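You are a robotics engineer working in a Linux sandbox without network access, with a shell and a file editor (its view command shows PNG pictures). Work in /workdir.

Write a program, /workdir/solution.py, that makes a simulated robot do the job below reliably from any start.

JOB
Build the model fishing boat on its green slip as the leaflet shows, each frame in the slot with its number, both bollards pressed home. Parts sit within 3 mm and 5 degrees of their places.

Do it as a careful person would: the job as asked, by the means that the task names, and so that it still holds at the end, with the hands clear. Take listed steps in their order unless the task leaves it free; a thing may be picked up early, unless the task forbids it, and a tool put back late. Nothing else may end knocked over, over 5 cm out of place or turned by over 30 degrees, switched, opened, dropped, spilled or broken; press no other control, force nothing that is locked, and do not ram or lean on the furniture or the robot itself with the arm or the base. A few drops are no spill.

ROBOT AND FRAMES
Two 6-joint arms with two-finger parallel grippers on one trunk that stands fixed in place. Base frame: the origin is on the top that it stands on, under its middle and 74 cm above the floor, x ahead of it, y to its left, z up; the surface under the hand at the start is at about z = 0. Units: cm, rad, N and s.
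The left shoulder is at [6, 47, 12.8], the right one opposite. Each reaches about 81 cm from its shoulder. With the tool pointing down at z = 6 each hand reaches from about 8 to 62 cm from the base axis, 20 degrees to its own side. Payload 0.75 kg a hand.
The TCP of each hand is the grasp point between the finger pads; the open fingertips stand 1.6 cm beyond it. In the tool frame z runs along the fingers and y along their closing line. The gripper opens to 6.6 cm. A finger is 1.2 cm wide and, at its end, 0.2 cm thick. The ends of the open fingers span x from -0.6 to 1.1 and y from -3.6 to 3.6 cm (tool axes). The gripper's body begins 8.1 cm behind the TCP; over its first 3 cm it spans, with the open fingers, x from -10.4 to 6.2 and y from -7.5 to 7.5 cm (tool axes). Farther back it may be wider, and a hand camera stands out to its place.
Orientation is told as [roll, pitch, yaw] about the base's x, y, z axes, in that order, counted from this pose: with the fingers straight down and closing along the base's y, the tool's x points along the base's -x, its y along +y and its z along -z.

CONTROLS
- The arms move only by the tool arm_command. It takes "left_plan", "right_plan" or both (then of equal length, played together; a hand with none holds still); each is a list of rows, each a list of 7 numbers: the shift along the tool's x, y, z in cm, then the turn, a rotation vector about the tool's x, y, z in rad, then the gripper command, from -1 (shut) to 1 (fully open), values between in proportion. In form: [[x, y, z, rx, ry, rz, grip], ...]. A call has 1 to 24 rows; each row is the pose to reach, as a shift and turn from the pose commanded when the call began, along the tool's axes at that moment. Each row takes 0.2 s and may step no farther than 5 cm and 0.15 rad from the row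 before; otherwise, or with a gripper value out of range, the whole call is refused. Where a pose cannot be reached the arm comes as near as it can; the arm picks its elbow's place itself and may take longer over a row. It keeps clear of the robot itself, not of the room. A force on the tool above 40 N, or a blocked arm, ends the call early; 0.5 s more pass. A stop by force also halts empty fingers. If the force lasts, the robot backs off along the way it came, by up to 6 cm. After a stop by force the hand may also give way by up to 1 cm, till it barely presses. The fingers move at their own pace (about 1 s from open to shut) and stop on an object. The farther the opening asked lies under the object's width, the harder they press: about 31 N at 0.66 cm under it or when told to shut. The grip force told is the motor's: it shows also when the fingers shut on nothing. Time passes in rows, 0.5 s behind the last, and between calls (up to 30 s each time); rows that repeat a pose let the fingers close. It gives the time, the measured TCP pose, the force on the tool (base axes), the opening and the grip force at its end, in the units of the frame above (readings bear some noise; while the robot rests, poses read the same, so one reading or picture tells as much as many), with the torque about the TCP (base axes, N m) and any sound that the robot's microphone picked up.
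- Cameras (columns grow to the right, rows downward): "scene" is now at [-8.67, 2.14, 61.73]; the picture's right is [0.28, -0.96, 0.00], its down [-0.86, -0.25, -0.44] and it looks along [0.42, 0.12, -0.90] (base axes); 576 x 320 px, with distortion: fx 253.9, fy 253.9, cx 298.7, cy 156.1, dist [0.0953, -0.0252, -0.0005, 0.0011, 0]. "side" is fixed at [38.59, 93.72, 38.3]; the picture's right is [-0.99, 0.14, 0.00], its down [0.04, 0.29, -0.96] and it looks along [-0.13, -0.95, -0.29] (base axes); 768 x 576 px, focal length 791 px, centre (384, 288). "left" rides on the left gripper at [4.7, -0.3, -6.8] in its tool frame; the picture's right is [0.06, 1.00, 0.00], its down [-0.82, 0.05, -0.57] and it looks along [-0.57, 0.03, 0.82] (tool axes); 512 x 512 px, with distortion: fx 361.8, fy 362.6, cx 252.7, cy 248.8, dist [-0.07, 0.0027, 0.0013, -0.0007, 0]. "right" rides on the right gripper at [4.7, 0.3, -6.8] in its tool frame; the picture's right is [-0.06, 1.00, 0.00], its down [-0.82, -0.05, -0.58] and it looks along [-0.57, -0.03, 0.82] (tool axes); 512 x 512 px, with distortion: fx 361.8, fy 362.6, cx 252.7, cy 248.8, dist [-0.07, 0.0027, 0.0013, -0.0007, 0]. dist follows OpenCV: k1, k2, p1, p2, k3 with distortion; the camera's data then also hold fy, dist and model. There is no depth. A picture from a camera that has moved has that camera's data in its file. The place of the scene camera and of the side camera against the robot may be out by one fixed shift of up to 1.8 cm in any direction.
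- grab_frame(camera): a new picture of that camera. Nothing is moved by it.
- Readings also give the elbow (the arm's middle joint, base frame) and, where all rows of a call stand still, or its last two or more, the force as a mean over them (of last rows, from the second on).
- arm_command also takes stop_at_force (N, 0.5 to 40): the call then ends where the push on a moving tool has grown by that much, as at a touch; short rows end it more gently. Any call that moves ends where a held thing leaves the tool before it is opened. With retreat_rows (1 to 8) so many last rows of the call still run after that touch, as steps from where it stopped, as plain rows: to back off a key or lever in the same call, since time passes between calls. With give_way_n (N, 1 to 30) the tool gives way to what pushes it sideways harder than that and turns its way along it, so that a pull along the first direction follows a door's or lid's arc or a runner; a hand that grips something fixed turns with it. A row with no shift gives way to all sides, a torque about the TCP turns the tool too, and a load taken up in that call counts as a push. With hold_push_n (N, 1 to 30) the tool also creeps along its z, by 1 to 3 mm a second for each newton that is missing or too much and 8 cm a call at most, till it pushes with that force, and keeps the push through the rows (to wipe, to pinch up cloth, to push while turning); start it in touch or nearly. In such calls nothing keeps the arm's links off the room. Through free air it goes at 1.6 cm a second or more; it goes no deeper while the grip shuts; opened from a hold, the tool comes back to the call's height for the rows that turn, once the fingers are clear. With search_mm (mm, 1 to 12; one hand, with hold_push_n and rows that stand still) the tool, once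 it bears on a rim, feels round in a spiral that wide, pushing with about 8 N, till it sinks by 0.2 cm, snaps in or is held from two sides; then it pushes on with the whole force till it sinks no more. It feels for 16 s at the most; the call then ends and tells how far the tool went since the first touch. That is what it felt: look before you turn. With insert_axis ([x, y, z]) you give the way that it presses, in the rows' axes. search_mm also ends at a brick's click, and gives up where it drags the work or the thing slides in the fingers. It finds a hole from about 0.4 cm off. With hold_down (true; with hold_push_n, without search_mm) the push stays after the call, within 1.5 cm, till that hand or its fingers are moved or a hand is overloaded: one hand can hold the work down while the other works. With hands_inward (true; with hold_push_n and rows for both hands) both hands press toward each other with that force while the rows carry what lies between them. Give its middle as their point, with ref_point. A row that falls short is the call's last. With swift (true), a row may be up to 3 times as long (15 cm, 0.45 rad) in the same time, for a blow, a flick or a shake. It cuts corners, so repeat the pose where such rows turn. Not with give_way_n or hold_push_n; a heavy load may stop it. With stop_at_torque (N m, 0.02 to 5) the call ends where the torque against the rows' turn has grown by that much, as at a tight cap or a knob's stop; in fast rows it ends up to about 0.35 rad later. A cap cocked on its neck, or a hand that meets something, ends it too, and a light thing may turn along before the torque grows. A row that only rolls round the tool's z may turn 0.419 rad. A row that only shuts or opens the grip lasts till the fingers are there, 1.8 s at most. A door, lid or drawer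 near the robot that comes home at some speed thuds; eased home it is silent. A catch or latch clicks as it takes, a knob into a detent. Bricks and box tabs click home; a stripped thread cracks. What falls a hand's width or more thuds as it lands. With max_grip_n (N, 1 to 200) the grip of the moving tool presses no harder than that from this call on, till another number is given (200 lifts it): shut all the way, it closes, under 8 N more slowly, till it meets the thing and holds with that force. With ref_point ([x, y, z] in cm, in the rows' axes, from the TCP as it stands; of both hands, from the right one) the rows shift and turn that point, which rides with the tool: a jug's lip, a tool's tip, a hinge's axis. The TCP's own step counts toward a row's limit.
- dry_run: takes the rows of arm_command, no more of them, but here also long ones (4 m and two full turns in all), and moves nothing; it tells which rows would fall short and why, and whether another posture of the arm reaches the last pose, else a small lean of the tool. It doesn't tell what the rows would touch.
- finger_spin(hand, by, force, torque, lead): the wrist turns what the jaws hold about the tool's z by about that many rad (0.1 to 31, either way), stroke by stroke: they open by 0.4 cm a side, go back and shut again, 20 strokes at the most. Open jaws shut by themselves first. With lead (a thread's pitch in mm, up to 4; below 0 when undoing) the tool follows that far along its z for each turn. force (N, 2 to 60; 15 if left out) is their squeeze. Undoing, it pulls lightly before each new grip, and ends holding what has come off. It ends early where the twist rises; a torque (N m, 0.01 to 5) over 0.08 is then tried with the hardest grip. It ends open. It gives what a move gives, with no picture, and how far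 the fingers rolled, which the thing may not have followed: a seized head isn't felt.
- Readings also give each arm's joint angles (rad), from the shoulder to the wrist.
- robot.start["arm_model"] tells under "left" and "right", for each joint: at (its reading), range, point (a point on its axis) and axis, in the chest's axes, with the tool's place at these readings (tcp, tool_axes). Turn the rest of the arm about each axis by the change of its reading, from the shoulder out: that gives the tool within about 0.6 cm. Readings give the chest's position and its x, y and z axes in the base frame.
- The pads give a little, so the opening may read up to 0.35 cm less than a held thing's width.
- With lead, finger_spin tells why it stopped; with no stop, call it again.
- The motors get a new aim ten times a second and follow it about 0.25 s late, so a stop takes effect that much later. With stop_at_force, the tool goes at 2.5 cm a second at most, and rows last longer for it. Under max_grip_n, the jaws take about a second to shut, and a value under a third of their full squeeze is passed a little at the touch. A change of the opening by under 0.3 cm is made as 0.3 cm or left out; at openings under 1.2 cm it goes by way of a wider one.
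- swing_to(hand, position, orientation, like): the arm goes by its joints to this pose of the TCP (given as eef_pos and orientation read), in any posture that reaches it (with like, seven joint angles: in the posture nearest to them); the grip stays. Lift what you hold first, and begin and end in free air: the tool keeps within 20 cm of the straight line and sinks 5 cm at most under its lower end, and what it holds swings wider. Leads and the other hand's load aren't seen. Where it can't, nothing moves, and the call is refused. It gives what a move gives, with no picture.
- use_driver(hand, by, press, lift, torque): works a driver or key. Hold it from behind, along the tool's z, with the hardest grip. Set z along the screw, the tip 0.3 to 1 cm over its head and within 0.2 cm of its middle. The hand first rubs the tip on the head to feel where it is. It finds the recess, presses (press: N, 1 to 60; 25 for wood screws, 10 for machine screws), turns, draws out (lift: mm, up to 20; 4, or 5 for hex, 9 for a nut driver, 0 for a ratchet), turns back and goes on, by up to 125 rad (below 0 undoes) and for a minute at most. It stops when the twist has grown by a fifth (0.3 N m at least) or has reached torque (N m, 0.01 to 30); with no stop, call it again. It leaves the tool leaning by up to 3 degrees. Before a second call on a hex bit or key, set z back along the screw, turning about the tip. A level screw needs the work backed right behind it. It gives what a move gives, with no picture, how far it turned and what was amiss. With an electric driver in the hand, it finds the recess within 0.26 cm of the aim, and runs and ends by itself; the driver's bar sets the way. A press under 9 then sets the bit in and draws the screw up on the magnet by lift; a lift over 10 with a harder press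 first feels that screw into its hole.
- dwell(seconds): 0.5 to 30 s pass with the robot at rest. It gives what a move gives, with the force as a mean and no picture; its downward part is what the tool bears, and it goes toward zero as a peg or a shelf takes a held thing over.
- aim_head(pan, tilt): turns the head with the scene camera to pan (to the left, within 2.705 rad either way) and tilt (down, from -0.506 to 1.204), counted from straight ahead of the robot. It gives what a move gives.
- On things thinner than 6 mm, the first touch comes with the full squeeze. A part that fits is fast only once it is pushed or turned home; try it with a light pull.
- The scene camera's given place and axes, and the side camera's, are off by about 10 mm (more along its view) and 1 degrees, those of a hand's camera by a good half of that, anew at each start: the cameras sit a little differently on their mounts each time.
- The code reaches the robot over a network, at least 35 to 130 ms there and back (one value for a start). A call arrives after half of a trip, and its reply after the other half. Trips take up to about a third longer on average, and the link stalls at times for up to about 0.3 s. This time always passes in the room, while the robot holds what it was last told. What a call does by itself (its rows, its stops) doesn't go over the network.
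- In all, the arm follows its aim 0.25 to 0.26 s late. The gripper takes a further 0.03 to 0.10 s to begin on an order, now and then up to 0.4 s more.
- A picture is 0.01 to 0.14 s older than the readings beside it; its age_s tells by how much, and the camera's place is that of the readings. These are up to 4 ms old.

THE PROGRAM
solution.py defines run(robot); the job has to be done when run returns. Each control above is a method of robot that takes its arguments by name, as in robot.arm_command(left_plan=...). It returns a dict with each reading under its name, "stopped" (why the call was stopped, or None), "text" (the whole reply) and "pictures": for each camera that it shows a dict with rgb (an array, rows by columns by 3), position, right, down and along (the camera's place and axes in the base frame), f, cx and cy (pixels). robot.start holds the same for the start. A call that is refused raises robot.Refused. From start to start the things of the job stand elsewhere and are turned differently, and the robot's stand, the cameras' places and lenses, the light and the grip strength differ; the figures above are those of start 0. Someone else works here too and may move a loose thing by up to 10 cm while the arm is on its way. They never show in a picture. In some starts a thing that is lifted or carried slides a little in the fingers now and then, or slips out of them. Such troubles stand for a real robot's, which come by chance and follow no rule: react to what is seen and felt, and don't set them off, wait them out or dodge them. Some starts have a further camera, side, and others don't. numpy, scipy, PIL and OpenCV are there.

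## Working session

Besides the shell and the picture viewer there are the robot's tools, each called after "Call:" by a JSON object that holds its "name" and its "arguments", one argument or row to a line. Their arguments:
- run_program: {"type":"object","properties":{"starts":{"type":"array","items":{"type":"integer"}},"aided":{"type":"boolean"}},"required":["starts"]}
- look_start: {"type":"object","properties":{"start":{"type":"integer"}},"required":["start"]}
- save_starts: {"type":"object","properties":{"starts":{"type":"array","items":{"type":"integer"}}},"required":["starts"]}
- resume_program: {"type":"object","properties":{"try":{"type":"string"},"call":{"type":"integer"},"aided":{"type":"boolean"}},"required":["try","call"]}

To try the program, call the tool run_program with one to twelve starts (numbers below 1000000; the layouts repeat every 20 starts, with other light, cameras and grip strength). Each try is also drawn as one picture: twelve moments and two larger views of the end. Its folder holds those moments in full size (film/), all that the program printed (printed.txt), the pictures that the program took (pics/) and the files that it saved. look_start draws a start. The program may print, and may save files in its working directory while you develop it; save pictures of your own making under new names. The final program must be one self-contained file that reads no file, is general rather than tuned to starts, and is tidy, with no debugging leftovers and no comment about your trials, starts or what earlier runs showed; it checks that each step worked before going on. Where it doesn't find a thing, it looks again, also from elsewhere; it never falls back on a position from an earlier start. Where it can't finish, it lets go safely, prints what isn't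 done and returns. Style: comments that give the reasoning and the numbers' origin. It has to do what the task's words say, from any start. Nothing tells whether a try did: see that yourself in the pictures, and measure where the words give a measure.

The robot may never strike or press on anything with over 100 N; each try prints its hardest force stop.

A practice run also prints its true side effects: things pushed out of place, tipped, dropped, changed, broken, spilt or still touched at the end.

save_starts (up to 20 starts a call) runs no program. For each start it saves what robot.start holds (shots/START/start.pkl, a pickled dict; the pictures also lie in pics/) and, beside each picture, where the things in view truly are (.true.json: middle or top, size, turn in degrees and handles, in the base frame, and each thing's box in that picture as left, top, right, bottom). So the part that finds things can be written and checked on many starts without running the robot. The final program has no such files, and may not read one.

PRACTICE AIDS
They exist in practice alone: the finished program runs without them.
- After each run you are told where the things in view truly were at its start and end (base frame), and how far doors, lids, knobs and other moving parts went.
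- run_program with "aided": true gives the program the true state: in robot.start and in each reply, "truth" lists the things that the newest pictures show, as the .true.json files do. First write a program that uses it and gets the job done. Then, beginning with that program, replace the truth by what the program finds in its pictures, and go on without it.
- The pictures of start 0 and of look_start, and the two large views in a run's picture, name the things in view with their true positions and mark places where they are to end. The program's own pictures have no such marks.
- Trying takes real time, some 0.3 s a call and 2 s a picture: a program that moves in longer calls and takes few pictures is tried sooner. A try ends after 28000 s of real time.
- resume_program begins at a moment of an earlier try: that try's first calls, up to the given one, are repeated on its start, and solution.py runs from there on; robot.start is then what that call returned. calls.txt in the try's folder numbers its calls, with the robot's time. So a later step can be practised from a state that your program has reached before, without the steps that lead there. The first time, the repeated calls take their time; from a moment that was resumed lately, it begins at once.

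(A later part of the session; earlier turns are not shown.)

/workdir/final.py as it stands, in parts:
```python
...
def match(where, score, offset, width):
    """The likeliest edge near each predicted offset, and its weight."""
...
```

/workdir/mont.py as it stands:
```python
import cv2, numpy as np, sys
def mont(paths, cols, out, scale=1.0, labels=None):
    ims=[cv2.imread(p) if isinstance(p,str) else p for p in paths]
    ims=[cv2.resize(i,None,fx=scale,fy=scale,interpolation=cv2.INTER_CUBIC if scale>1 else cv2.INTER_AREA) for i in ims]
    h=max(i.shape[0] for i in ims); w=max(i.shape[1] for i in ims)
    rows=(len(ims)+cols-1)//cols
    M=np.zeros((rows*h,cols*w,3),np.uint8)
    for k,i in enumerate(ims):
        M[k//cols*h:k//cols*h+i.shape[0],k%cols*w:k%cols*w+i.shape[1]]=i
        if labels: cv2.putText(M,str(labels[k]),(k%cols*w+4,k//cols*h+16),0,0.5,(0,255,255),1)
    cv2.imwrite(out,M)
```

Call:
{"name": "run_program", "arguments": {
  "starts": [172,173,174,175,176,177,178,179,180,181,182,183]
}}

```text
start 172: the program ran to its end; ended at 2073 s after 1243 calls; force stops 0; side effects: none; picture: runs/049_start172/film.png
truly, at the start (base frame, cm): boat keel middle [51.3, -5.1, 5.4], turned -90.0 degrees; red dot frame middle [30.7, 28.5, 3.5], turned 0.0 degrees; orange dot frame middle [46.3, 28.5, 3.5], turned 0.0 degrees; yellow dot frame middle [35.9, 28.5, 3.5], turned 0.0 degrees; green dot frame middle [51.5, 28.5, 3.5], turned 0.0 degrees; blue dot frame middle [41.1, 28.5, 3.5], turned 0.0 degrees; purple dot frame middle [25.5, 28.5, 3.5], turned 0.0 degrees; deck stringer middle [40.5, 15.8, 2.2], turned 0.0 degrees; deck stringer middle [40.5, 19.4, 2.2], turned 0.0 degrees; boat deck middle [41.7, -5.0, 2.7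], turned -90.0 degrees; white wheelhouse middle [52.1, -30.6, 3.0], turned 178.0 degrees; wheelhouse roof middle [52.6, -47.6, 1.4], turned 71.0 degrees; hatch cover middle [36.1, -45.1, 1.5], turned -81.0 degrees; boat funnel middle [33.9, -27.3, 3.8], turned 156.0 degrees; tall mast middle [30.0, -27.5, 7.2], turned -90.0 degrees; short mast middle [30.0, -32.5, 5.4], turned -90.0 degrees
truly, at the end (base frame, cm): boat keel middle [28.0, -5.1, 7.6], turned -90.0 degrees; red dot frame middle [28.0, 6.0, 8.1], turned -90.0 degrees; orange dot frame middle [28.0, 1.6, 8.1], turned 90.0 degrees; yellow dot frame middle [28.0, -2.8, 8.1], turned -90.0 degrees; green dot frame middle [28.0, -7.2, 8.1], turned 90.0 degrees; blue dot frame middle [28.0, -11.6, 8.1], turned -90.0 degrees; purple dot frame middle [28.0, -16.0, 8.1], turned -90.0 degrees; deck stringer middle [25.4, -2.9, 10.3], turned -90.0 degrees; deck stringer middle [30.6, -3.0, 10.3], turned -90.0 degrees; boat deck middle [28.0, -5.0, 11.6], turned -90.0 degrees; white wheelhouse middle [28.0, 0.3, 13.2], turned -90.0 degrees; wheelhouse roof middle [28.0, 0.3, 15.2], turned -90.0 degrees; hatch cover middle [28.0, -9.6, 12.3], turned 90.0 degrees; boat funnel middle [28.0, -4.8, 14.0], turned 83.0 degrees; tall mast middle [28.0, -14.3, 17.4], turned 122.0 degrees; short mast middle [27.9, 5.7, 15.6], turned 60.0 degrees
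frame 1: it is not where it was
deck: it does not go in
The boat is built.

start 173: the program ran to its end; ended at 2189 s after 1216 calls; force stops 0; side effects: none; picture: runs/049_start173/film.png
truly, at the start (base frame, cm): boat keel middle [51.3, -0.1, 5.4], turned -90.0 degrees; red dot frame middle [30.7, 33.5, 3.5], turned 0.0 degrees; orange dot frame middle [46.3, 33.5, 3.5], turned 0.0 degrees; yellow dot frame middle [35.9, 33.5, 3.5], turned 0.0 degrees; green dot frame middle [51.5, 33.5, 3.5], turned 0.0 degrees; blue dot frame middle [41.1, 33.5, 3.5], turned 0.0 degrees; purple dot frame middle [25.5, 33.5, 3.5], turned 0.0 degrees; deck stringer middle [40.5, 20.8, 2.2], turned 0.0 degrees; deck stringer middle [40.5, 24.4, 2.2], turned 0.0 degrees; boat deck middle [41.7, 0.0, 2.7], turned -90.0 degrees; white wheelhouse middle [46.0, -24.9, 3.0], turned -15.0 degrees; wheelhouse roof middle [39.3, -43.1, 1.3], turned 100.0 degrees; hatch cover middle [36.7, -28.7, 1.5], turned 41.0 degrees; boat funnel middle [53.0, -45.4, 1.0], turned -179.0 degrees; tall mast middle [30.0, -22.5, 7.2], turned -90.0 degrees; short mast middle [30.0, -27.5, 5.4], turned -90.0 degrees
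truly, at the end (base frame, cm): boat keel middle [27.9, 0.3, 7.6], turned -90.0 degrees; red dot frame middle [28.0, 11.4, 8.1], turned -90.0 degrees; orange dot frame middle [28.0, 7.0, 8.1], turned 90.0 degrees; yellow dot frame middle [28.0, 2.6, 8.1], turned -91.0 degrees; green dot frame middle [27.9, -1.8, 8.1], turned 89.0 degrees; blue dot frame middle [27.9, -6.2, 8.1], turned 90.0 degrees; purple dot frame middle [27.9, -10.6, 8.1], turned -90.0 degrees; deck stringer middle [25.4, 2.6, 10.3], turned -90.0 degrees; deck stringer middle [30.5, 2.5, 10.3], turned -90.0 degrees; boat deck middle [27.9, 0.3, 11.6], turned -90.0 degrees; white wheelhouse middle [28.0, 5.8, 13.2], turned 90.0 degrees; wheelhouse roof middle [28.0, 5.8, 15.2], turned 90.0 degrees; hatch cover middle [27.9, -4.3, 12.3], turned 90.0 degrees; boat funnel middle [27.9, 0.6, 14.0], turned 50.0 degrees; tall mast middle [27.9, -8.9, 17.4], turned 134.0 degrees; short mast middle [28.0, 11.1, 15.6], turned -150.0 degrees
keel: it is not where it was
The boat is built.

start 174: the program ran to its end; ended at 1739 s after 992 calls; force stops 0; side effects: none; picture: runs/049_start174/film.png
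truly, at the start (base frame, cm): boat keel middle [51.3, -10.1, 5.4], turned -90.0 degrees; red dot frame middle [30.7, 23.5, 3.5], turned 0.0 degrees; orange dot frame middle [46.3, 23.5, 3.5], turned 0.0 degrees; yellow dot frame middle [35.9, 23.5, 3.5], turned 0.0 degrees; green dot frame middle [51.5, 23.5, 3.5], turned 0.0 degrees; blue dot frame middle [41.1, 23.5, 3.5], turned 0.0 degrees; purple dot frame middle [25.5, 23.5, 3.5], turned 0.0 degrees; deck stringer middle [40.5, 10.8, 2.2], turned 0.0 degrees; deck stringer middle [40.5, 14.4, 2.2], turned 0.0 degrees; boat deck middle [41.7, -10.0, 2.7], turned -90.0 degrees; white wheelhouse middle [51.2, -35.2, 3.0], turned -154.0 degrees; wheelhouse roof middle [43.0, -51.8, 1.5], turned 51.0 degrees; hatch cover middle [36.7, -38.0, 1.5], turned 149.0 degrees; boat funnel middle [43.7, -33.2, 3.8], turned -128.0 degrees; tall mast middle [30.0, -32.5, 7.2], turned -90.0 degrees; short mast middle [30.0, -37.5, 5.4], turned -90.0 degrees
truly, at the end (base frame, cm): boat keel middle [28.0, -10.0, 7.6], turned -90.0 degrees; red dot frame middle [28.0, 1.0, 8.1], turned -90.0 degrees; orange dot frame middle [28.0, -3.3, 8.1], turned 90.0 degrees; yellow dot frame middle [28.0, -7.7, 8.1], turned 89.0 degrees; green dot frame middle [28.0, -12.1, 8.1], turned -90.0 degrees; blue dot frame middle [28.0, -16.5, 8.1], turned -90.0 degrees; purple dot frame middle [28.0, -20.9, 8.1], turned -90.0 degrees; deck stringer middle [25.5, -7.6, 10.3], turned -90.0 degrees; deck stringer middle [30.6, -7.7, 10.3], turned -90.0 degrees; boat deck middle [28.0, -10.0, 11.6], turned -90.0 degrees; white wheelhouse middle [28.0, -4.5, 13.2], turned -90.0 degrees; wheelhouse roof middle [28.0, -4.5, 15.2], turned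 90.0 degrees; hatch cover middle [28.0, -14.5, 12.3], turned -90.0 degrees; boat funnel middle [28.0, -9.8, 14.0], turned 145.0 degrees; tall mast middle [28.0, -19.2, 17.4], turned 121.0 degrees; short mast middle [28.0, 0.8, 15.6], turned -165.0 degrees
tall mast: the right arm has no free way
The boat is built.

start 175: the program ran to its end; ended at 1795 s after 1021 calls; force stops 0; side effects: none; picture: runs/049_start175/film.png
truly, at the start (base frame, cm): boat keel middle [46.3, 4.9, 5.4], turned -90.0 degrees; red dot frame middle [25.7, 38.5, 3.5], turned 0.0 degrees; orange dot frame middle [41.3, 38.5, 3.5], turned 0.0 degrees; yellow dot frame middle [30.9, 38.5, 3.5], turned 0.0 degrees; green dot frame middle [46.5, 38.5, 3.5], turned 0.0 degrees; blue dot frame middle [36.1, 38.5, 3.5], turned 0.0 degrees; purple dot frame middle [20.5, 38.5, 3.5], turned 0.0 degrees; deck stringer middle [35.5, 25.8, 2.2], turned 0.0 degrees; deck stringer middle [35.5, 29.4, 2.2], turned 0.0 degrees; boat deck middle [36.7, 5.0, 2.7], turned -90.0 degrees; white wheelhouse middle [44.5, -22.9, 3.0], turned 8.0 degrees; wheelhouse roof middle [44.4, -35.5, 1.5], turned -61.0 degrees; hatch cover middle [34.5, -19.5, 2.1], turned -90.0 degrees; boat funnel middle [32.4, -31.3, 3.8], turned -166.0 degrees; tall mast middle [25.0, -17.5, 7.2], turned -90.0 degrees; short mast middle [25.0, -22.5, 5.4], turned -90.0 degrees
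truly, at the end (base frame, cm): boat keel middle [23.0, 4.9, 7.6], turned -90.0 degrees; red dot frame middle [23.0, 16.0, 8.1], turned -90.0 degrees; orange dot frame middle [23.0, 11.6, 8.1], turned -90.0 degrees; yellow dot frame middle [23.0, 7.2, 8.1], turned -90.0 degrees; green dot frame middle [23.0, 2.8, 8.1], turned -90.0 degrees; blue dot frame middle [23.0, -1.6, 8.1], turned -90.0 degrees; purple dot frame middle [23.0, -6.0, 8.1], turned -90.0 degrees; deck stringer middle [20.4, 7.3, 10.3], turned -90.0 degrees; deck stringer middle [25.6, 7.2, 10.3], turned -90.0 degrees; boat deck middle [23.1, 5.1, 11.6], turned -90.0 degrees; white wheelhouse middle [23.0, 10.5, 13.2], turned 90.0 degrees; wheelhouse roof middle [23.0, 10.5, 15.2], turned -90.0 degrees; hatch cover middle [23.1, 0.5, 12.3], turned -90.0 degrees; boat funnel middle [23.0, 5.3, 14.0], turned 135.0 degrees; tall mast middle [23.0, -4.1, 17.4], turned -118.0 degrees; short mast middle [23.1, 15.9, 15.6], turned -120.0 degrees
The boat is built.

start 176: the program ran to its end; ended at 2305 s after 1329 calls; force stops 0; side effects: none; picture: runs/049_start176/film.png
truly, at the start (base frame, cm): boat keel middle [51.3, -5.1, 5.4], turned -90.0 degrees; red dot frame middle [30.7, 28.5, 3.5], turned 0.0 degrees; orange dot frame middle [46.3, 28.5, 3.5], turned 0.0 degrees; yellow dot frame middle [35.9, 28.5, 3.5], turned 0.0 degrees; green dot frame middle [51.5, 28.5, 3.5], turned 0.0 degrees; blue dot frame middle [41.1, 28.5, 3.5], turned 0.0 degrees; purple dot frame middle [25.5, 28.5, 3.5], turned 0.0 degrees; deck stringer middle [40.5, 15.8, 2.2], turned 0.0 degrees; deck stringer middle [40.5, 19.4, 2.2], turned 0.0 degrees; boat deck middle [41.7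, -5.0, 2.7], turned -90.0 degrees; white wheelhouse middle [52.6, -35.7, 3.0], turned -147.0 degrees; wheelhouse roof middle [46.7, -45.5, 1.5], turned 140.0 degrees; hatch cover middle [41.2, -33.1, 1.5], turned 21.0 degrees; boat funnel middle [34.2, -30.3, 3.8], turned -87.0 degrees; tall mast middle [30.0, -27.5, 7.2], turned -90.0 degrees; short mast middle [30.0, -32.5, 5.4], turned -90.0 degrees
truly, at the end (base frame, cm): boat keel middle [28.0, -5.0, 7.6], turned -90.0 degrees; red dot frame middle [28.0, 6.1, 8.1], turned -90.0 degrees; orange dot frame middle [28.0, 1.7, 8.1], turned 90.0 degrees; yellow dot frame middle [28.0, -2.7, 8.1], turned 90.0 degrees; green dot frame middle [28.0, -7.1, 8.1], turned 90.0 degrees; blue dot frame middle [28.0, -11.5, 8.1], turned -91.0 degrees; purple dot frame middle [28.0, -15.9, 8.1], turned -90.0 degrees; deck stringer middle [25.4, -2.5, 10.3], turned -90.0 degrees; deck stringer middle [30.6, -2.6, 10.3], turned -90.0 degrees; boat deck middle [28.0, -4.9, 11.6], turned -90.0 degrees; white wheelhouse middle [28.0, 0.5, 13.2], turned -90.0 degrees; wheelhouse roof middle [28.0, 0.5, 15.2], turned 90.0 degrees; hatch cover middle [28.0, -9.5, 12.3], turned -90.0 degrees; boat funnel middle [28.0, -4.7, 14.0], turned -162.0 degrees; tall mast middle [28.0, -14.1, 17.4], turned 123.0 degrees; short mast middle [28.0, 5.9, 15.6], turned 58.0 degrees
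The boat is built.

start 177: the program ran to its end; ended at 1927 s after 1187 calls; force stops 0; side effects: none; picture: runs/049_start177/film.png
truly, at the start (base frame, cm): boat keel middle [51.3, 4.9, 5.4], turned -90.0 degrees; red dot frame middle [30.7, 38.5, 3.5], turned 0.0 degrees; orange dot frame middle [46.3, 38.5, 3.5], turned 0.0 degrees; yellow dot frame middle [35.9, 38.5, 3.5], turned 0.0 degrees; green dot frame middle [51.5, 38.5, 3.5], turned 0.0 degrees; blue dot frame middle [41.1, 38.5, 3.5], turned 0.0 degrees; purple dot frame middle [25.5, 38.5, 3.5], turned 0.0 degrees; deck stringer middle [40.5, 25.8, 2.2], turned 0.0 degrees; deck stringer middle [40.5, 29.4, 2.2], turned 0.0 degrees; boat deck middle [41.7, 5.0, 2.7], turned -90.0 degrees; white wheelhouse middle [46.9, -36.6, 3.0], turned -164.0 degrees; wheelhouse roof middle [47.3, -27.1, 2.0], turned -166.0 degrees; hatch cover middle [39.5, -34.9, 1.5], turned -91.0 degrees; boat funnel middle [34.5, -22.4, 3.8], turned 104.0 degrees; tall mast middle [30.0, -17.5, 7.2], turned -90.0 degrees; short mast middle [30.0, -22.5, 5.4], turned -90.0 degrees
truly, at the end (base frame, cm): boat keel middle [28.0, 4.9, 7.6], turned -90.0 degrees; red dot frame middle [28.0, 16.0, 8.1], turned -89.0 degrees; orange dot frame middle [28.0, 11.6, 8.1], turned 91.0 degrees; yellow dot frame middle [28.0, 7.2, 8.1], turned -89.0 degrees; green dot frame middle [28.0, 2.8, 8.1], turned 90.0 degrees; blue dot frame middle [28.0, -1.6, 8.1], turned -90.0 degrees; purple dot frame middle [28.0, -6.0, 8.1], turned -90.0 degrees; deck stringer middle [25.5, 7.2, 10.3], turned -90.0 degrees; deck stringer middle [30.6, 7.1, 10.3], turned -90.0 degrees; boat deck middle [28.0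, 5.0, 11.6], turned -90.0 degrees; white wheelhouse middle [28.0, 10.4, 13.2], turned 90.0 degrees; wheelhouse roof middle [28.0, 10.4, 15.2], turned 90.0 degrees; hatch cover middle [28.0, 0.4, 12.3], turned -90.0 degrees; boat funnel middle [28.1, 5.2, 14.0], turned 41.0 degrees; tall mast middle [28.0, -4.2, 17.4], turned 142.0 degrees; short mast middle [28.0, 15.8, 15.6], turned -130.0 degrees
The boat is built.

start 178: the program ran to its end; ended at 1976 s after 1168 calls; force stops 0; side effects: none; picture: runs/049_start178/film.png
truly, at the start (base frame, cm): boat keel middle [46.3, -5.1, 5.4], turned -90.0 degrees; red dot frame middle [25.7, 28.5, 3.5], turned 0.0 degrees; orange dot frame middle [41.3, 28.5, 3.5], turned 0.0 degrees; yellow dot frame middle [30.9, 28.5, 3.5], turned 0.0 degrees; green dot frame middle [46.5, 28.5, 3.5], turned 0.0 degrees; blue dot frame middle [36.1, 28.5, 3.5], turned 0.0 degrees; purple dot frame middle [20.5, 28.5, 3.5], turned 0.0 degrees; deck stringer middle [35.5, 15.8, 2.2], turned 0.0 degrees; deck stringer middle [35.5, 19.4, 2.2], turned 0.0 degrees; boat deck middle [36.7, -5.0, 2.7], turned -90.0 degrees; white wheelhouse middle [46.5, -27.2, 3.0], turned 174.0 degrees; wheelhouse roof middle [30.9, -32.9, 1.8], turned 75.0 degrees; hatch cover middle [30.9, -42.7, 1.5], turned -88.0 degrees; boat funnel middle [28.9, -50.1, 1.0], turned 7.0 degrees; tall mast middle [25.0, -27.5, 7.2], turned -90.0 degrees; short mast middle [25.0, -32.5, 5.4], turned -90.0 degrees
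truly, at the end (base frame, cm): boat keel middle [23.0, -5.1, 7.6], turned -90.0 degrees; red dot frame middle [23.0, 6.0, 8.1], turned -90.0 degrees; orange dot frame middle [23.0, 1.6, 8.1], turned -90.0 degrees; yellow dot frame middle [23.0, -2.8, 8.1], turned -91.0 degrees; green dot frame middle [23.0, -7.2, 8.1], turned 89.0 degrees; blue dot frame middle [23.0, -11.6, 8.1], turned -90.0 degrees; purple dot frame middle [23.0, -16.0, 8.1], turned 90.0 degrees; deck stringer middle [20.5, -2.8, 10.3], turned -90.0 degrees; deck stringer middle [25.7, -2.9, 10.3], turned -90.0 degrees; boat deck middle [23.0, -5.0, 11.6], turned -90.0 degrees; white wheelhouse middle [23.1, 0.5, 13.2], turned -90.0 degrees; wheelhouse roof middle [23.1, 0.5, 15.2], turned -90.0 degrees; hatch cover middle [23.1, -9.5, 12.3], turned -90.0 degrees; boat funnel middle [23.0, -4.8, 14.0], turned 162.0 degrees; tall mast middle [23.1, -14.2, 17.4], turned 140.0 degrees; short mast middle [23.1, 5.8, 15.6], turned -166.0 degrees
roof: it is not where it was
The boat is built.

start 179: the program ran to its end; ended at 1786 s after 1080 calls; force stops 0; side effects: none; picture: runs/049_start179/film.png
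truly, at the start (base frame, cm): boat keel middle [51.3, 4.9, 5.4], turned -90.0 degrees; red dot frame middle [30.7, 38.5, 3.5], turned 0.0 degrees; orange dot frame middle [46.3, 38.5, 3.5], turned 0.0 degrees; yellow dot frame middle [35.9, 38.5, 3.5], turned 0.0 degrees; green dot frame middle [51.5, 38.5, 3.5], turned 0.0 degrees; blue dot frame middle [41.1, 38.5, 3.5], turned 0.0 degrees; purple dot frame middle [25.5, 38.5, 3.5], turned 0.0 degrees; deck stringer middle [40.5, 25.8, 2.2], turned 0.0 degrees; deck stringer middle [40.5, 29.4, 2.2], turned 0.0 degrees; boat deck middle [44.1, 4.7, 2.7], turned -90.0 degrees; white wheelhouse middle [48.5, -19.5, 3.0], turned -90.0 degrees; wheelhouse roof middle [41.0, -17.5, 2.0], turned 7.0 degrees; hatch cover middle [41.0, -36.9, 1.5], turned -132.0 degrees; boat funnel middle [41.6, -23.4, 3.8], turned -164.0 degrees; tall mast middle [30.0, -17.5, 7.2], turned -90.0 degrees; short mast middle [30.0, -22.5, 5.4], turned -90.0 degrees
truly, at the end (base frame, cm): boat keel middle [28.0, 4.9, 7.6], turned -90.0 degrees; red dot frame middle [28.0, 16.0, 8.1], turned -90.0 degrees; orange dot frame middle [28.0, 11.5, 8.1], turned -90.0 degrees; yellow dot frame middle [28.1, 7.1, 8.1], turned -90.0 degrees; green dot frame middle [28.1, 2.8, 8.1], turned 90.0 degrees; blue dot frame middle [28.1, -1.6, 8.1], turned -90.0 degrees; purple dot frame middle [28.1, -6.0, 8.1], turned -90.0 degrees; deck stringer middle [25.5, 7.3, 10.3], turned -90.0 degrees; deck stringer middle [30.7, 7.0, 10.3], turned -90.0 degrees; boat deck middle [28.0, 5.0, 11.6], turned -90.0 degrees; white wheelhouse middle [28.0, 10.4, 13.2], turned -90.0 degrees; wheelhouse roof middle [28.0, 10.4, 15.2], turned -90.0 degrees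; hatch cover middle [28.0, 0.4, 12.3], turned -90.0 degrees; boat funnel middle [28.0, 5.2, 14.0], turned -61.0 degrees; tall mast middle [28.0, -4.2, 17.4], turned -138.0 degrees; short mast middle [28.1, 15.8, 15.6], turned -136.0 degrees
The boat is built.

start 180: the program ran to its end; ended at 1736 s after 1057 calls; force stops 0; side effects: none; picture: runs/049_start180/film.png
truly, at the start (base frame, cm): boat keel middle [46.3, 4.9, 5.4], turned -90.0 degrees; red dot frame middle [25.7, 38.5, 3.5], turned 0.0 degrees; orange dot frame middle [41.3, 38.5, 3.5], turned 0.0 degrees; yellow dot frame middle [30.9, 38.5, 3.5], turned 0.0 degrees; green dot frame middle [46.5, 38.5, 3.5], turned 0.0 degrees; blue dot frame middle [36.1, 38.5, 3.5], turned 0.0 degrees; purple dot frame middle [20.5, 38.5, 3.5], turned 0.0 degrees; deck stringer middle [35.5, 25.8, 2.2], turned 0.0 degrees; deck stringer middle [35.5, 29.4, 2.2], turned 0.0 degrees; boat deck middle [36.7, 5.0, 2.7], turned -90.0 degrees; white wheelhouse middle [42.0, -19.1, 3.0], turned -109.0 degrees; wheelhouse roof middle [29.7, -28.7, 1.5], turned 3.0 degrees; hatch cover middle [50.5, -34.6, 1.2], turned 1.0 degrees; boat funnel middle [36.8, -26.6, 3.8], turned -56.0 degrees; tall mast middle [25.0, -17.5, 7.2], turned -90.0 degrees; short mast middle [25.0, -22.5, 5.4], turned -90.0 degrees
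truly, at the end (base frame, cm): boat keel middle [23.0, 4.9, 7.6], turned -90.0 degrees; red dot frame middle [23.0, 15.9, 8.1], turned -90.0 degrees; orange dot frame middle [23.0, 11.5, 8.1], turned 90.0 degrees; yellow dot frame middle [23.0, 7.2, 8.1], turned -90.0 degrees; green dot frame middle [23.0, 2.8, 8.1], turned 90.0 degrees; blue dot frame middle [23.0, -1.6, 8.1], turned -90.0 degrees; purple dot frame middle [23.0, -6.0, 8.1], turned -90.0 degrees; deck stringer middle [20.5, 7.2, 10.3], turned -90.0 degrees; deck stringer middle [25.6, 7.1, 10.3], turned -90.0 degrees; boat deck middle [23.0, 4.9, 11.6], turned -90.0 degrees; white wheelhouse middle [23.0, 10.4, 13.2], turned 90.0 degrees; wheelhouse roof middle [23.1, 10.4, 15.2], turned -90.0 degrees; hatch cover middle [23.0, 0.4, 12.3], turned 90.0 degrees; boat funnel middle [23.0, 5.2, 14.0], turned 99.0 degrees; tall mast middle [23.0, -4.3, 17.4], turned 133.0 degrees; short mast middle [23.0, 15.7, 15.6], turned -103.0 degrees
bollard 2: the left arm does not get there
The boat is built.

start 181: the program ran to its end; ended at 1967 s after 1175 calls; force stops 0; side effects: none; picture: runs/049_start181/film.png
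truly, at the start (base frame, cm): boat keel middle [51.3, -5.1, 5.4], turned -90.0 degrees; red dot frame middle [30.7, 28.5, 3.5], turned 0.0 degrees; orange dot frame middle [46.3, 28.5, 3.5], turned 0.0 degrees; yellow dot frame middle [35.9, 28.5, 3.5], turned 0.0 degrees; green dot frame middle [51.5, 28.5, 3.5], turned 0.0 degrees; blue dot frame middle [41.1, 28.5, 3.5], turned 0.0 degrees; purple dot frame middle [25.5, 28.5, 3.5], turned 0.0 degrees; deck stringer middle [40.5, 15.8, 2.2], turned 0.0 degrees; deck stringer middle [40.5, 19.4, 2.2], turned 0.0 degrees; boat deck middle [41.7, -5.0, 2.7], turned -90.0 degrees; white wheelhouse middle [36.7, -38.8, 3.0], turned -14.0 degrees; wheelhouse roof middle [49.5, -39.6, 2.1], turned -105.0 degrees; hatch cover middle [49.2, -28.6, 1.5], turned 146.0 degrees; boat funnel middle [52.9, -46.9, 3.8], turned 30.0 degrees; tall mast middle [30.0, -27.5, 7.2], turned -90.0 degrees; short mast middle [30.0, -32.5, 5.4], turned -90.0 degrees
truly, at the end (base frame, cm): boat keel middle [28.0, -5.0, 7.6], turned -90.0 degrees; red dot frame middle [28.0, 6.1, 8.1], turned -90.0 degrees; orange dot frame middle [28.0, 1.7, 8.1], turned 90.0 degrees; yellow dot frame middle [28.0, -2.7, 8.1], turned -90.0 degrees; green dot frame middle [28.0, -7.1, 8.1], turned 90.0 degrees; blue dot frame middle [28.0, -11.5, 8.1], turned -90.0 degrees; purple dot frame middle [28.0, -15.9, 8.1], turned -90.0 degrees; deck stringer middle [25.4, -2.8, 10.3], turned -90.0 degrees; deck stringer middle [30.6, -2.7, 10.3], turned -90.0 degrees; boat deck middle [28.0, -4.9, 11.6], turned -90.0 degrees; white wheelhouse middle [28.0, 0.5, 13.2], turned 90.0 degrees; wheelhouse roof middle [28.0, 0.6, 15.2], turned -90.0 degrees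; hatch cover middle [28.0, -9.5, 12.3], turned 90.0 degrees; boat funnel middle [28.0, -4.7, 14.0], turned -117.0 degrees; tall mast middle [28.0, -14.1, 17.4], turned 118.0 degrees; short mast middle [28.0, 5.9, 15.6], turned 49.0 degrees
The boat is built.

start 182: the program ran to its end; ended at 2269 s after 1233 calls; force stops 0; side effects: none; picture: runs/049_start182/film.png
truly, at the start (base frame, cm): boat keel middle [51.3, -5.1, 5.4], turned -90.0 degrees; red dot frame middle [30.7, 28.5, 3.5], turned 0.0 degrees; orange dot frame middle [46.3, 28.5, 3.5], turned 0.0 degrees; yellow dot frame middle [35.9, 28.5, 3.5], turned 0.0 degrees; green dot frame middle [51.5, 28.5, 3.5], turned 0.0 degrees; blue dot frame middle [41.1, 28.5, 3.5], turned 0.0 degrees; purple dot frame middle [25.5, 28.5, 3.5], turned 0.0 degrees; deck stringer middle [40.5, 15.8, 2.2], turned 0.0 degrees; deck stringer middle [40.5, 19.4, 2.2], turned 0.0 degrees; boat deck middle [41.7, -5.0, 2.7], turned -90.0 degrees; white wheelhouse middle [46.8, -27.2, 3.0], turned 0.0 degrees; wheelhouse roof middle [43.8, -48.4, 1.2], turned -11.0 degrees; hatch cover middle [34.7, -32.8, 1.5], turned 83.0 degrees; boat funnel middle [52.5, -40.7, 3.8], turned 44.0 degrees; tall mast middle [30.0, -27.5, 7.2], turned -90.0 degrees; short mast middle [30.0, -32.5, 5.4], turned -90.0 degrees
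truly, at the end (base frame, cm): boat keel middle [28.0, -5.1, 7.6], turned -90.0 degrees; red dot frame middle [28.0, 6.0, 8.1], turned 90.0 degrees; orange dot frame middle [28.0, 1.6, 8.1], turned 90.0 degrees; yellow dot frame middle [28.0, -2.8, 8.1], turned -90.0 degrees; green dot frame middle [28.0, -7.2, 8.1], turned 90.0 degrees; blue dot frame middle [28.0, -11.6, 8.1], turned -90.0 degrees; purple dot frame middle [28.0, -16.0, 8.1], turned -90.0 degrees; deck stringer middle [25.5, -2.6, 10.3], turned -90.0 degrees; deck stringer middle [30.7, -2.7, 10.3], turned -90.0 degrees; boat deck middle [28.0, -5.0, 11.6], turned -90.0 degrees; white wheelhouse middle [28.0, 0.4, 13.2], turned 90.0 degrees; wheelhouse roof middle [28.0, 0.5, 15.2], turned 90.0 degrees; hatch cover middle [28.0, -9.5, 12.3], turned -90.0 degrees; boat funnel middle [28.0, -4.8, 14.0], turned -179.0 degrees; tall mast middle [28.0, -14.2, 17.4], turned 117.0 degrees; short mast middle [28.0, 5.8, 15.6], turned 61.0 degrees
bollard 2: it is nowhere to be seen
The boat is built.

start 183: the program ran to its end; ended at 1774 s after 1010 calls; force stops 0; side effects: none; picture: runs/049_start183/film.png
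truly, at the start (base frame, cm): boat keel middle [46.3, -10.1, 5.4], turned -90.0 degrees; red dot frame middle [25.7, 23.5, 3.5], turned 0.0 degrees; orange dot frame middle [41.3, 23.5, 3.5], turned 0.0 degrees; yellow dot frame middle [30.9, 23.5, 3.5], turned 0.0 degrees; green dot frame middle [46.5, 23.5, 3.5], turned 0.0 degrees; blue dot frame middle [36.1, 23.5, 3.5], turned 0.0 degrees; purple dot frame middle [20.5, 23.5, 3.5], turned 0.0 degrees; deck stringer middle [35.5, 10.8, 2.2], turned 0.0 degrees; deck stringer middle [35.5, 14.4, 2.2], turned 0.0 degrees; boat deck middle [36.7, -10.0, 2.7], turned -90.0 degrees; white wheelhouse middle [43.5, -34.5, 3.0], turned -90.0 degrees; wheelhouse roof middle [41.3, -49.7, 1.5], turned 90.0 degrees; hatch cover middle [31.3, -39.3, 1.5], turned 171.0 degrees; boat funnel middle [30.3, -47.1, 3.8], turned 175.0 degrees; tall mast middle [25.0, -32.5, 7.2], turned -90.0 degrees; short mast middle [25.0, -37.5, 5.4], turned -90.0 degrees
truly, at the end (base frame, cm): boat keel middle [23.1, -10.0, 7.6], turned -90.0 degrees; red dot frame middle [23.1, 1.0, 8.1], turned -90.0 degrees; orange dot frame middle [23.1, -3.4, 8.1], turned 90.0 degrees; yellow dot frame middle [23.1, -7.7, 8.1], turned 90.0 degrees; green dot frame middle [23.1, -12.1, 8.1], turned -90.0 degrees; blue dot frame middle [23.1, -16.5, 8.1], turned -90.0 degrees; purple dot frame middle [23.1, -20.9, 8.1], turned -91.0 degrees; deck stringer middle [20.5, -7.7, 10.3], turned -90.0 degrees; deck stringer middle [25.7, -7.7, 10.3], turned -90.0 degrees; boat deck middle [23.1, -9.9, 11.6], turned -90.0 degrees; white wheelhouse middle [23.1, -4.5, 13.2], turned -90.0 degrees; wheelhouse roof middle [23.1, -4.5, 15.2], turned -90.0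 degrees; hatch cover middle [23.0, -14.5, 12.3], turned 90.0 degrees; boat funnel middle [23.1, -9.7, 14.0], turned 102.0 degrees; tall mast middle [23.1, -19.1, 17.4], turned -136.0 degrees; short mast middle [23.1, 0.9, 15.6], turned 75.0 degrees
The boat is built.
```

```bash
cd /workdir && ls runs/049_start172 && ls runs/049_start172/film | head -20 && for s in $(seq 172 183); do echo "== $s"; cat runs/049_start$s/printed.txt | head -20; ls runs/049_start$s/pics | wc -l; done; cat pm.py
```

```text
calls.txt
film
film.png
pics
printed.txt
solution.py
00_0s.png
01_60s.png
02_112s.png
03_201s.png
04_314s.png
05_483s.png
06_699s.png
07_869s.png
08_1073s.png
09_1397s.png
10_1731s.png
11_2073s.png
== 172
frame 1: it is not where it was
deck: it does not go in
The boat is built.
794
== 173
keel: it is not where it was
The boat is built.
768
== 174
tall mast: the right arm has no free way
The boat is built.
626
== 175
The boat is built.
626
== 176
The boat is built.
814
== 177
The boat is built.
752
== 178
roof: it is not where it was
The boat is built.
742
== 179
The boat is built.
676
== 180
bollard 2: the left arm does not get there
The boat is built.
648
== 181
The boat is built.
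704
== 182
bollard 2: it is nowhere to be seen
The boat is built.
772
== 183
The boat is built.
648
"""pm.py RUN START lo hi cols scale [step]: montage of a run's pictures by call number"""
import sys,glob,os,re
from mont import mont
run,st,lo,hi,cols,scale=sys.argv[1:7]; step=int(sys.argv[7]) if len(sys.argv)>7 else 1
fs=sorted((int(re.match(r'\d+',os.path.basename(f)).group()),f) for f in glob.glob(f'runs/{run}_start{st}/pics/*.png'))
fs=[(n,f) for n,f in fs if int(lo)<=n<=int(hi)][::step]
print([n for n,f in fs]); mont([f for n,f in fs],int(cols),'v/a.png',float(scale),[os.path.basename(f)[:-4] for n,f in fs])
```

View /workdir/runs/049_start182/film.png

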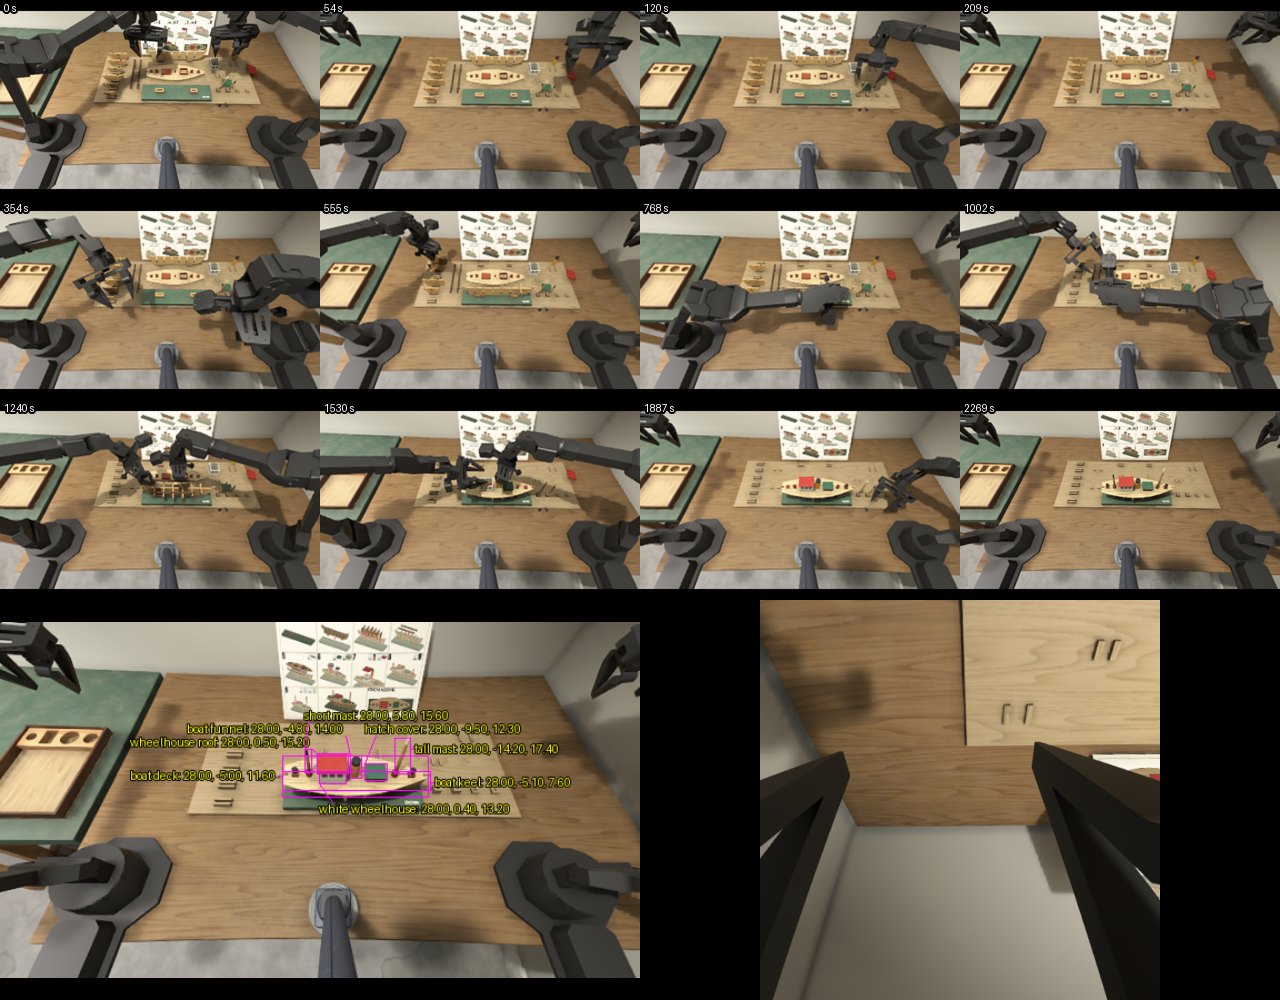

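```bash
cd /workdir && cat mont.py; python - <<'EOF'
import glob,os,re
from mont import mont
for part,starts in enumerate([range(172,176),range(176,180),range(180,184)]):
    fs=[];lab=[]
    for st in starts:
        f=sorted((int(re.match(r'\d+',os.path.basename(f)).group()),f) for f in glob.glob(f'runs/049_start{st}/pics/*.png'))
        f=[x for x in f if 'scene' not in x[1] and 'side' not in x[1]][-4:]
        fs+=[x[1] for x in f]; lab+=[f'{st} '+os.path.basename(x[1])[:-4] for x in f]
    mont(fs,4,f'v/end{part}.png',0.9,lab)
EOF
```

```text
import cv2, numpy as np, sys
def mont(paths, cols, out, scale=1.0, labels=None):
    ims=[cv2.imread(p) if isinstance(p,str) else p for p in paths]
    ims=[cv2.resize(i,None,fx=scale,fy=scale,interpolation=cv2.INTER_CUBIC if scale>1 else cv2.INTER_AREA) for i in ims]
    h=max(i.shape[0] for i in ims); w=max(i.shape[1] for i in ims)
    rows=(len(ims)+cols-1)//cols
    M=np.zeros((rows*h,cols*w,3),np.uint8)
    for k,i in enumerate(ims):
        M[k//cols*h:k//cols*h+i.shape[0],k%cols*w:k%cols*w+i.shape[1]]=i
        if labels: cv2.putText(M,str(labels[k]),(k%cols*w+4,k//cols*h+16),0,0.5,(0,255,255),1)
    cv2.imwrite(out,M)
```

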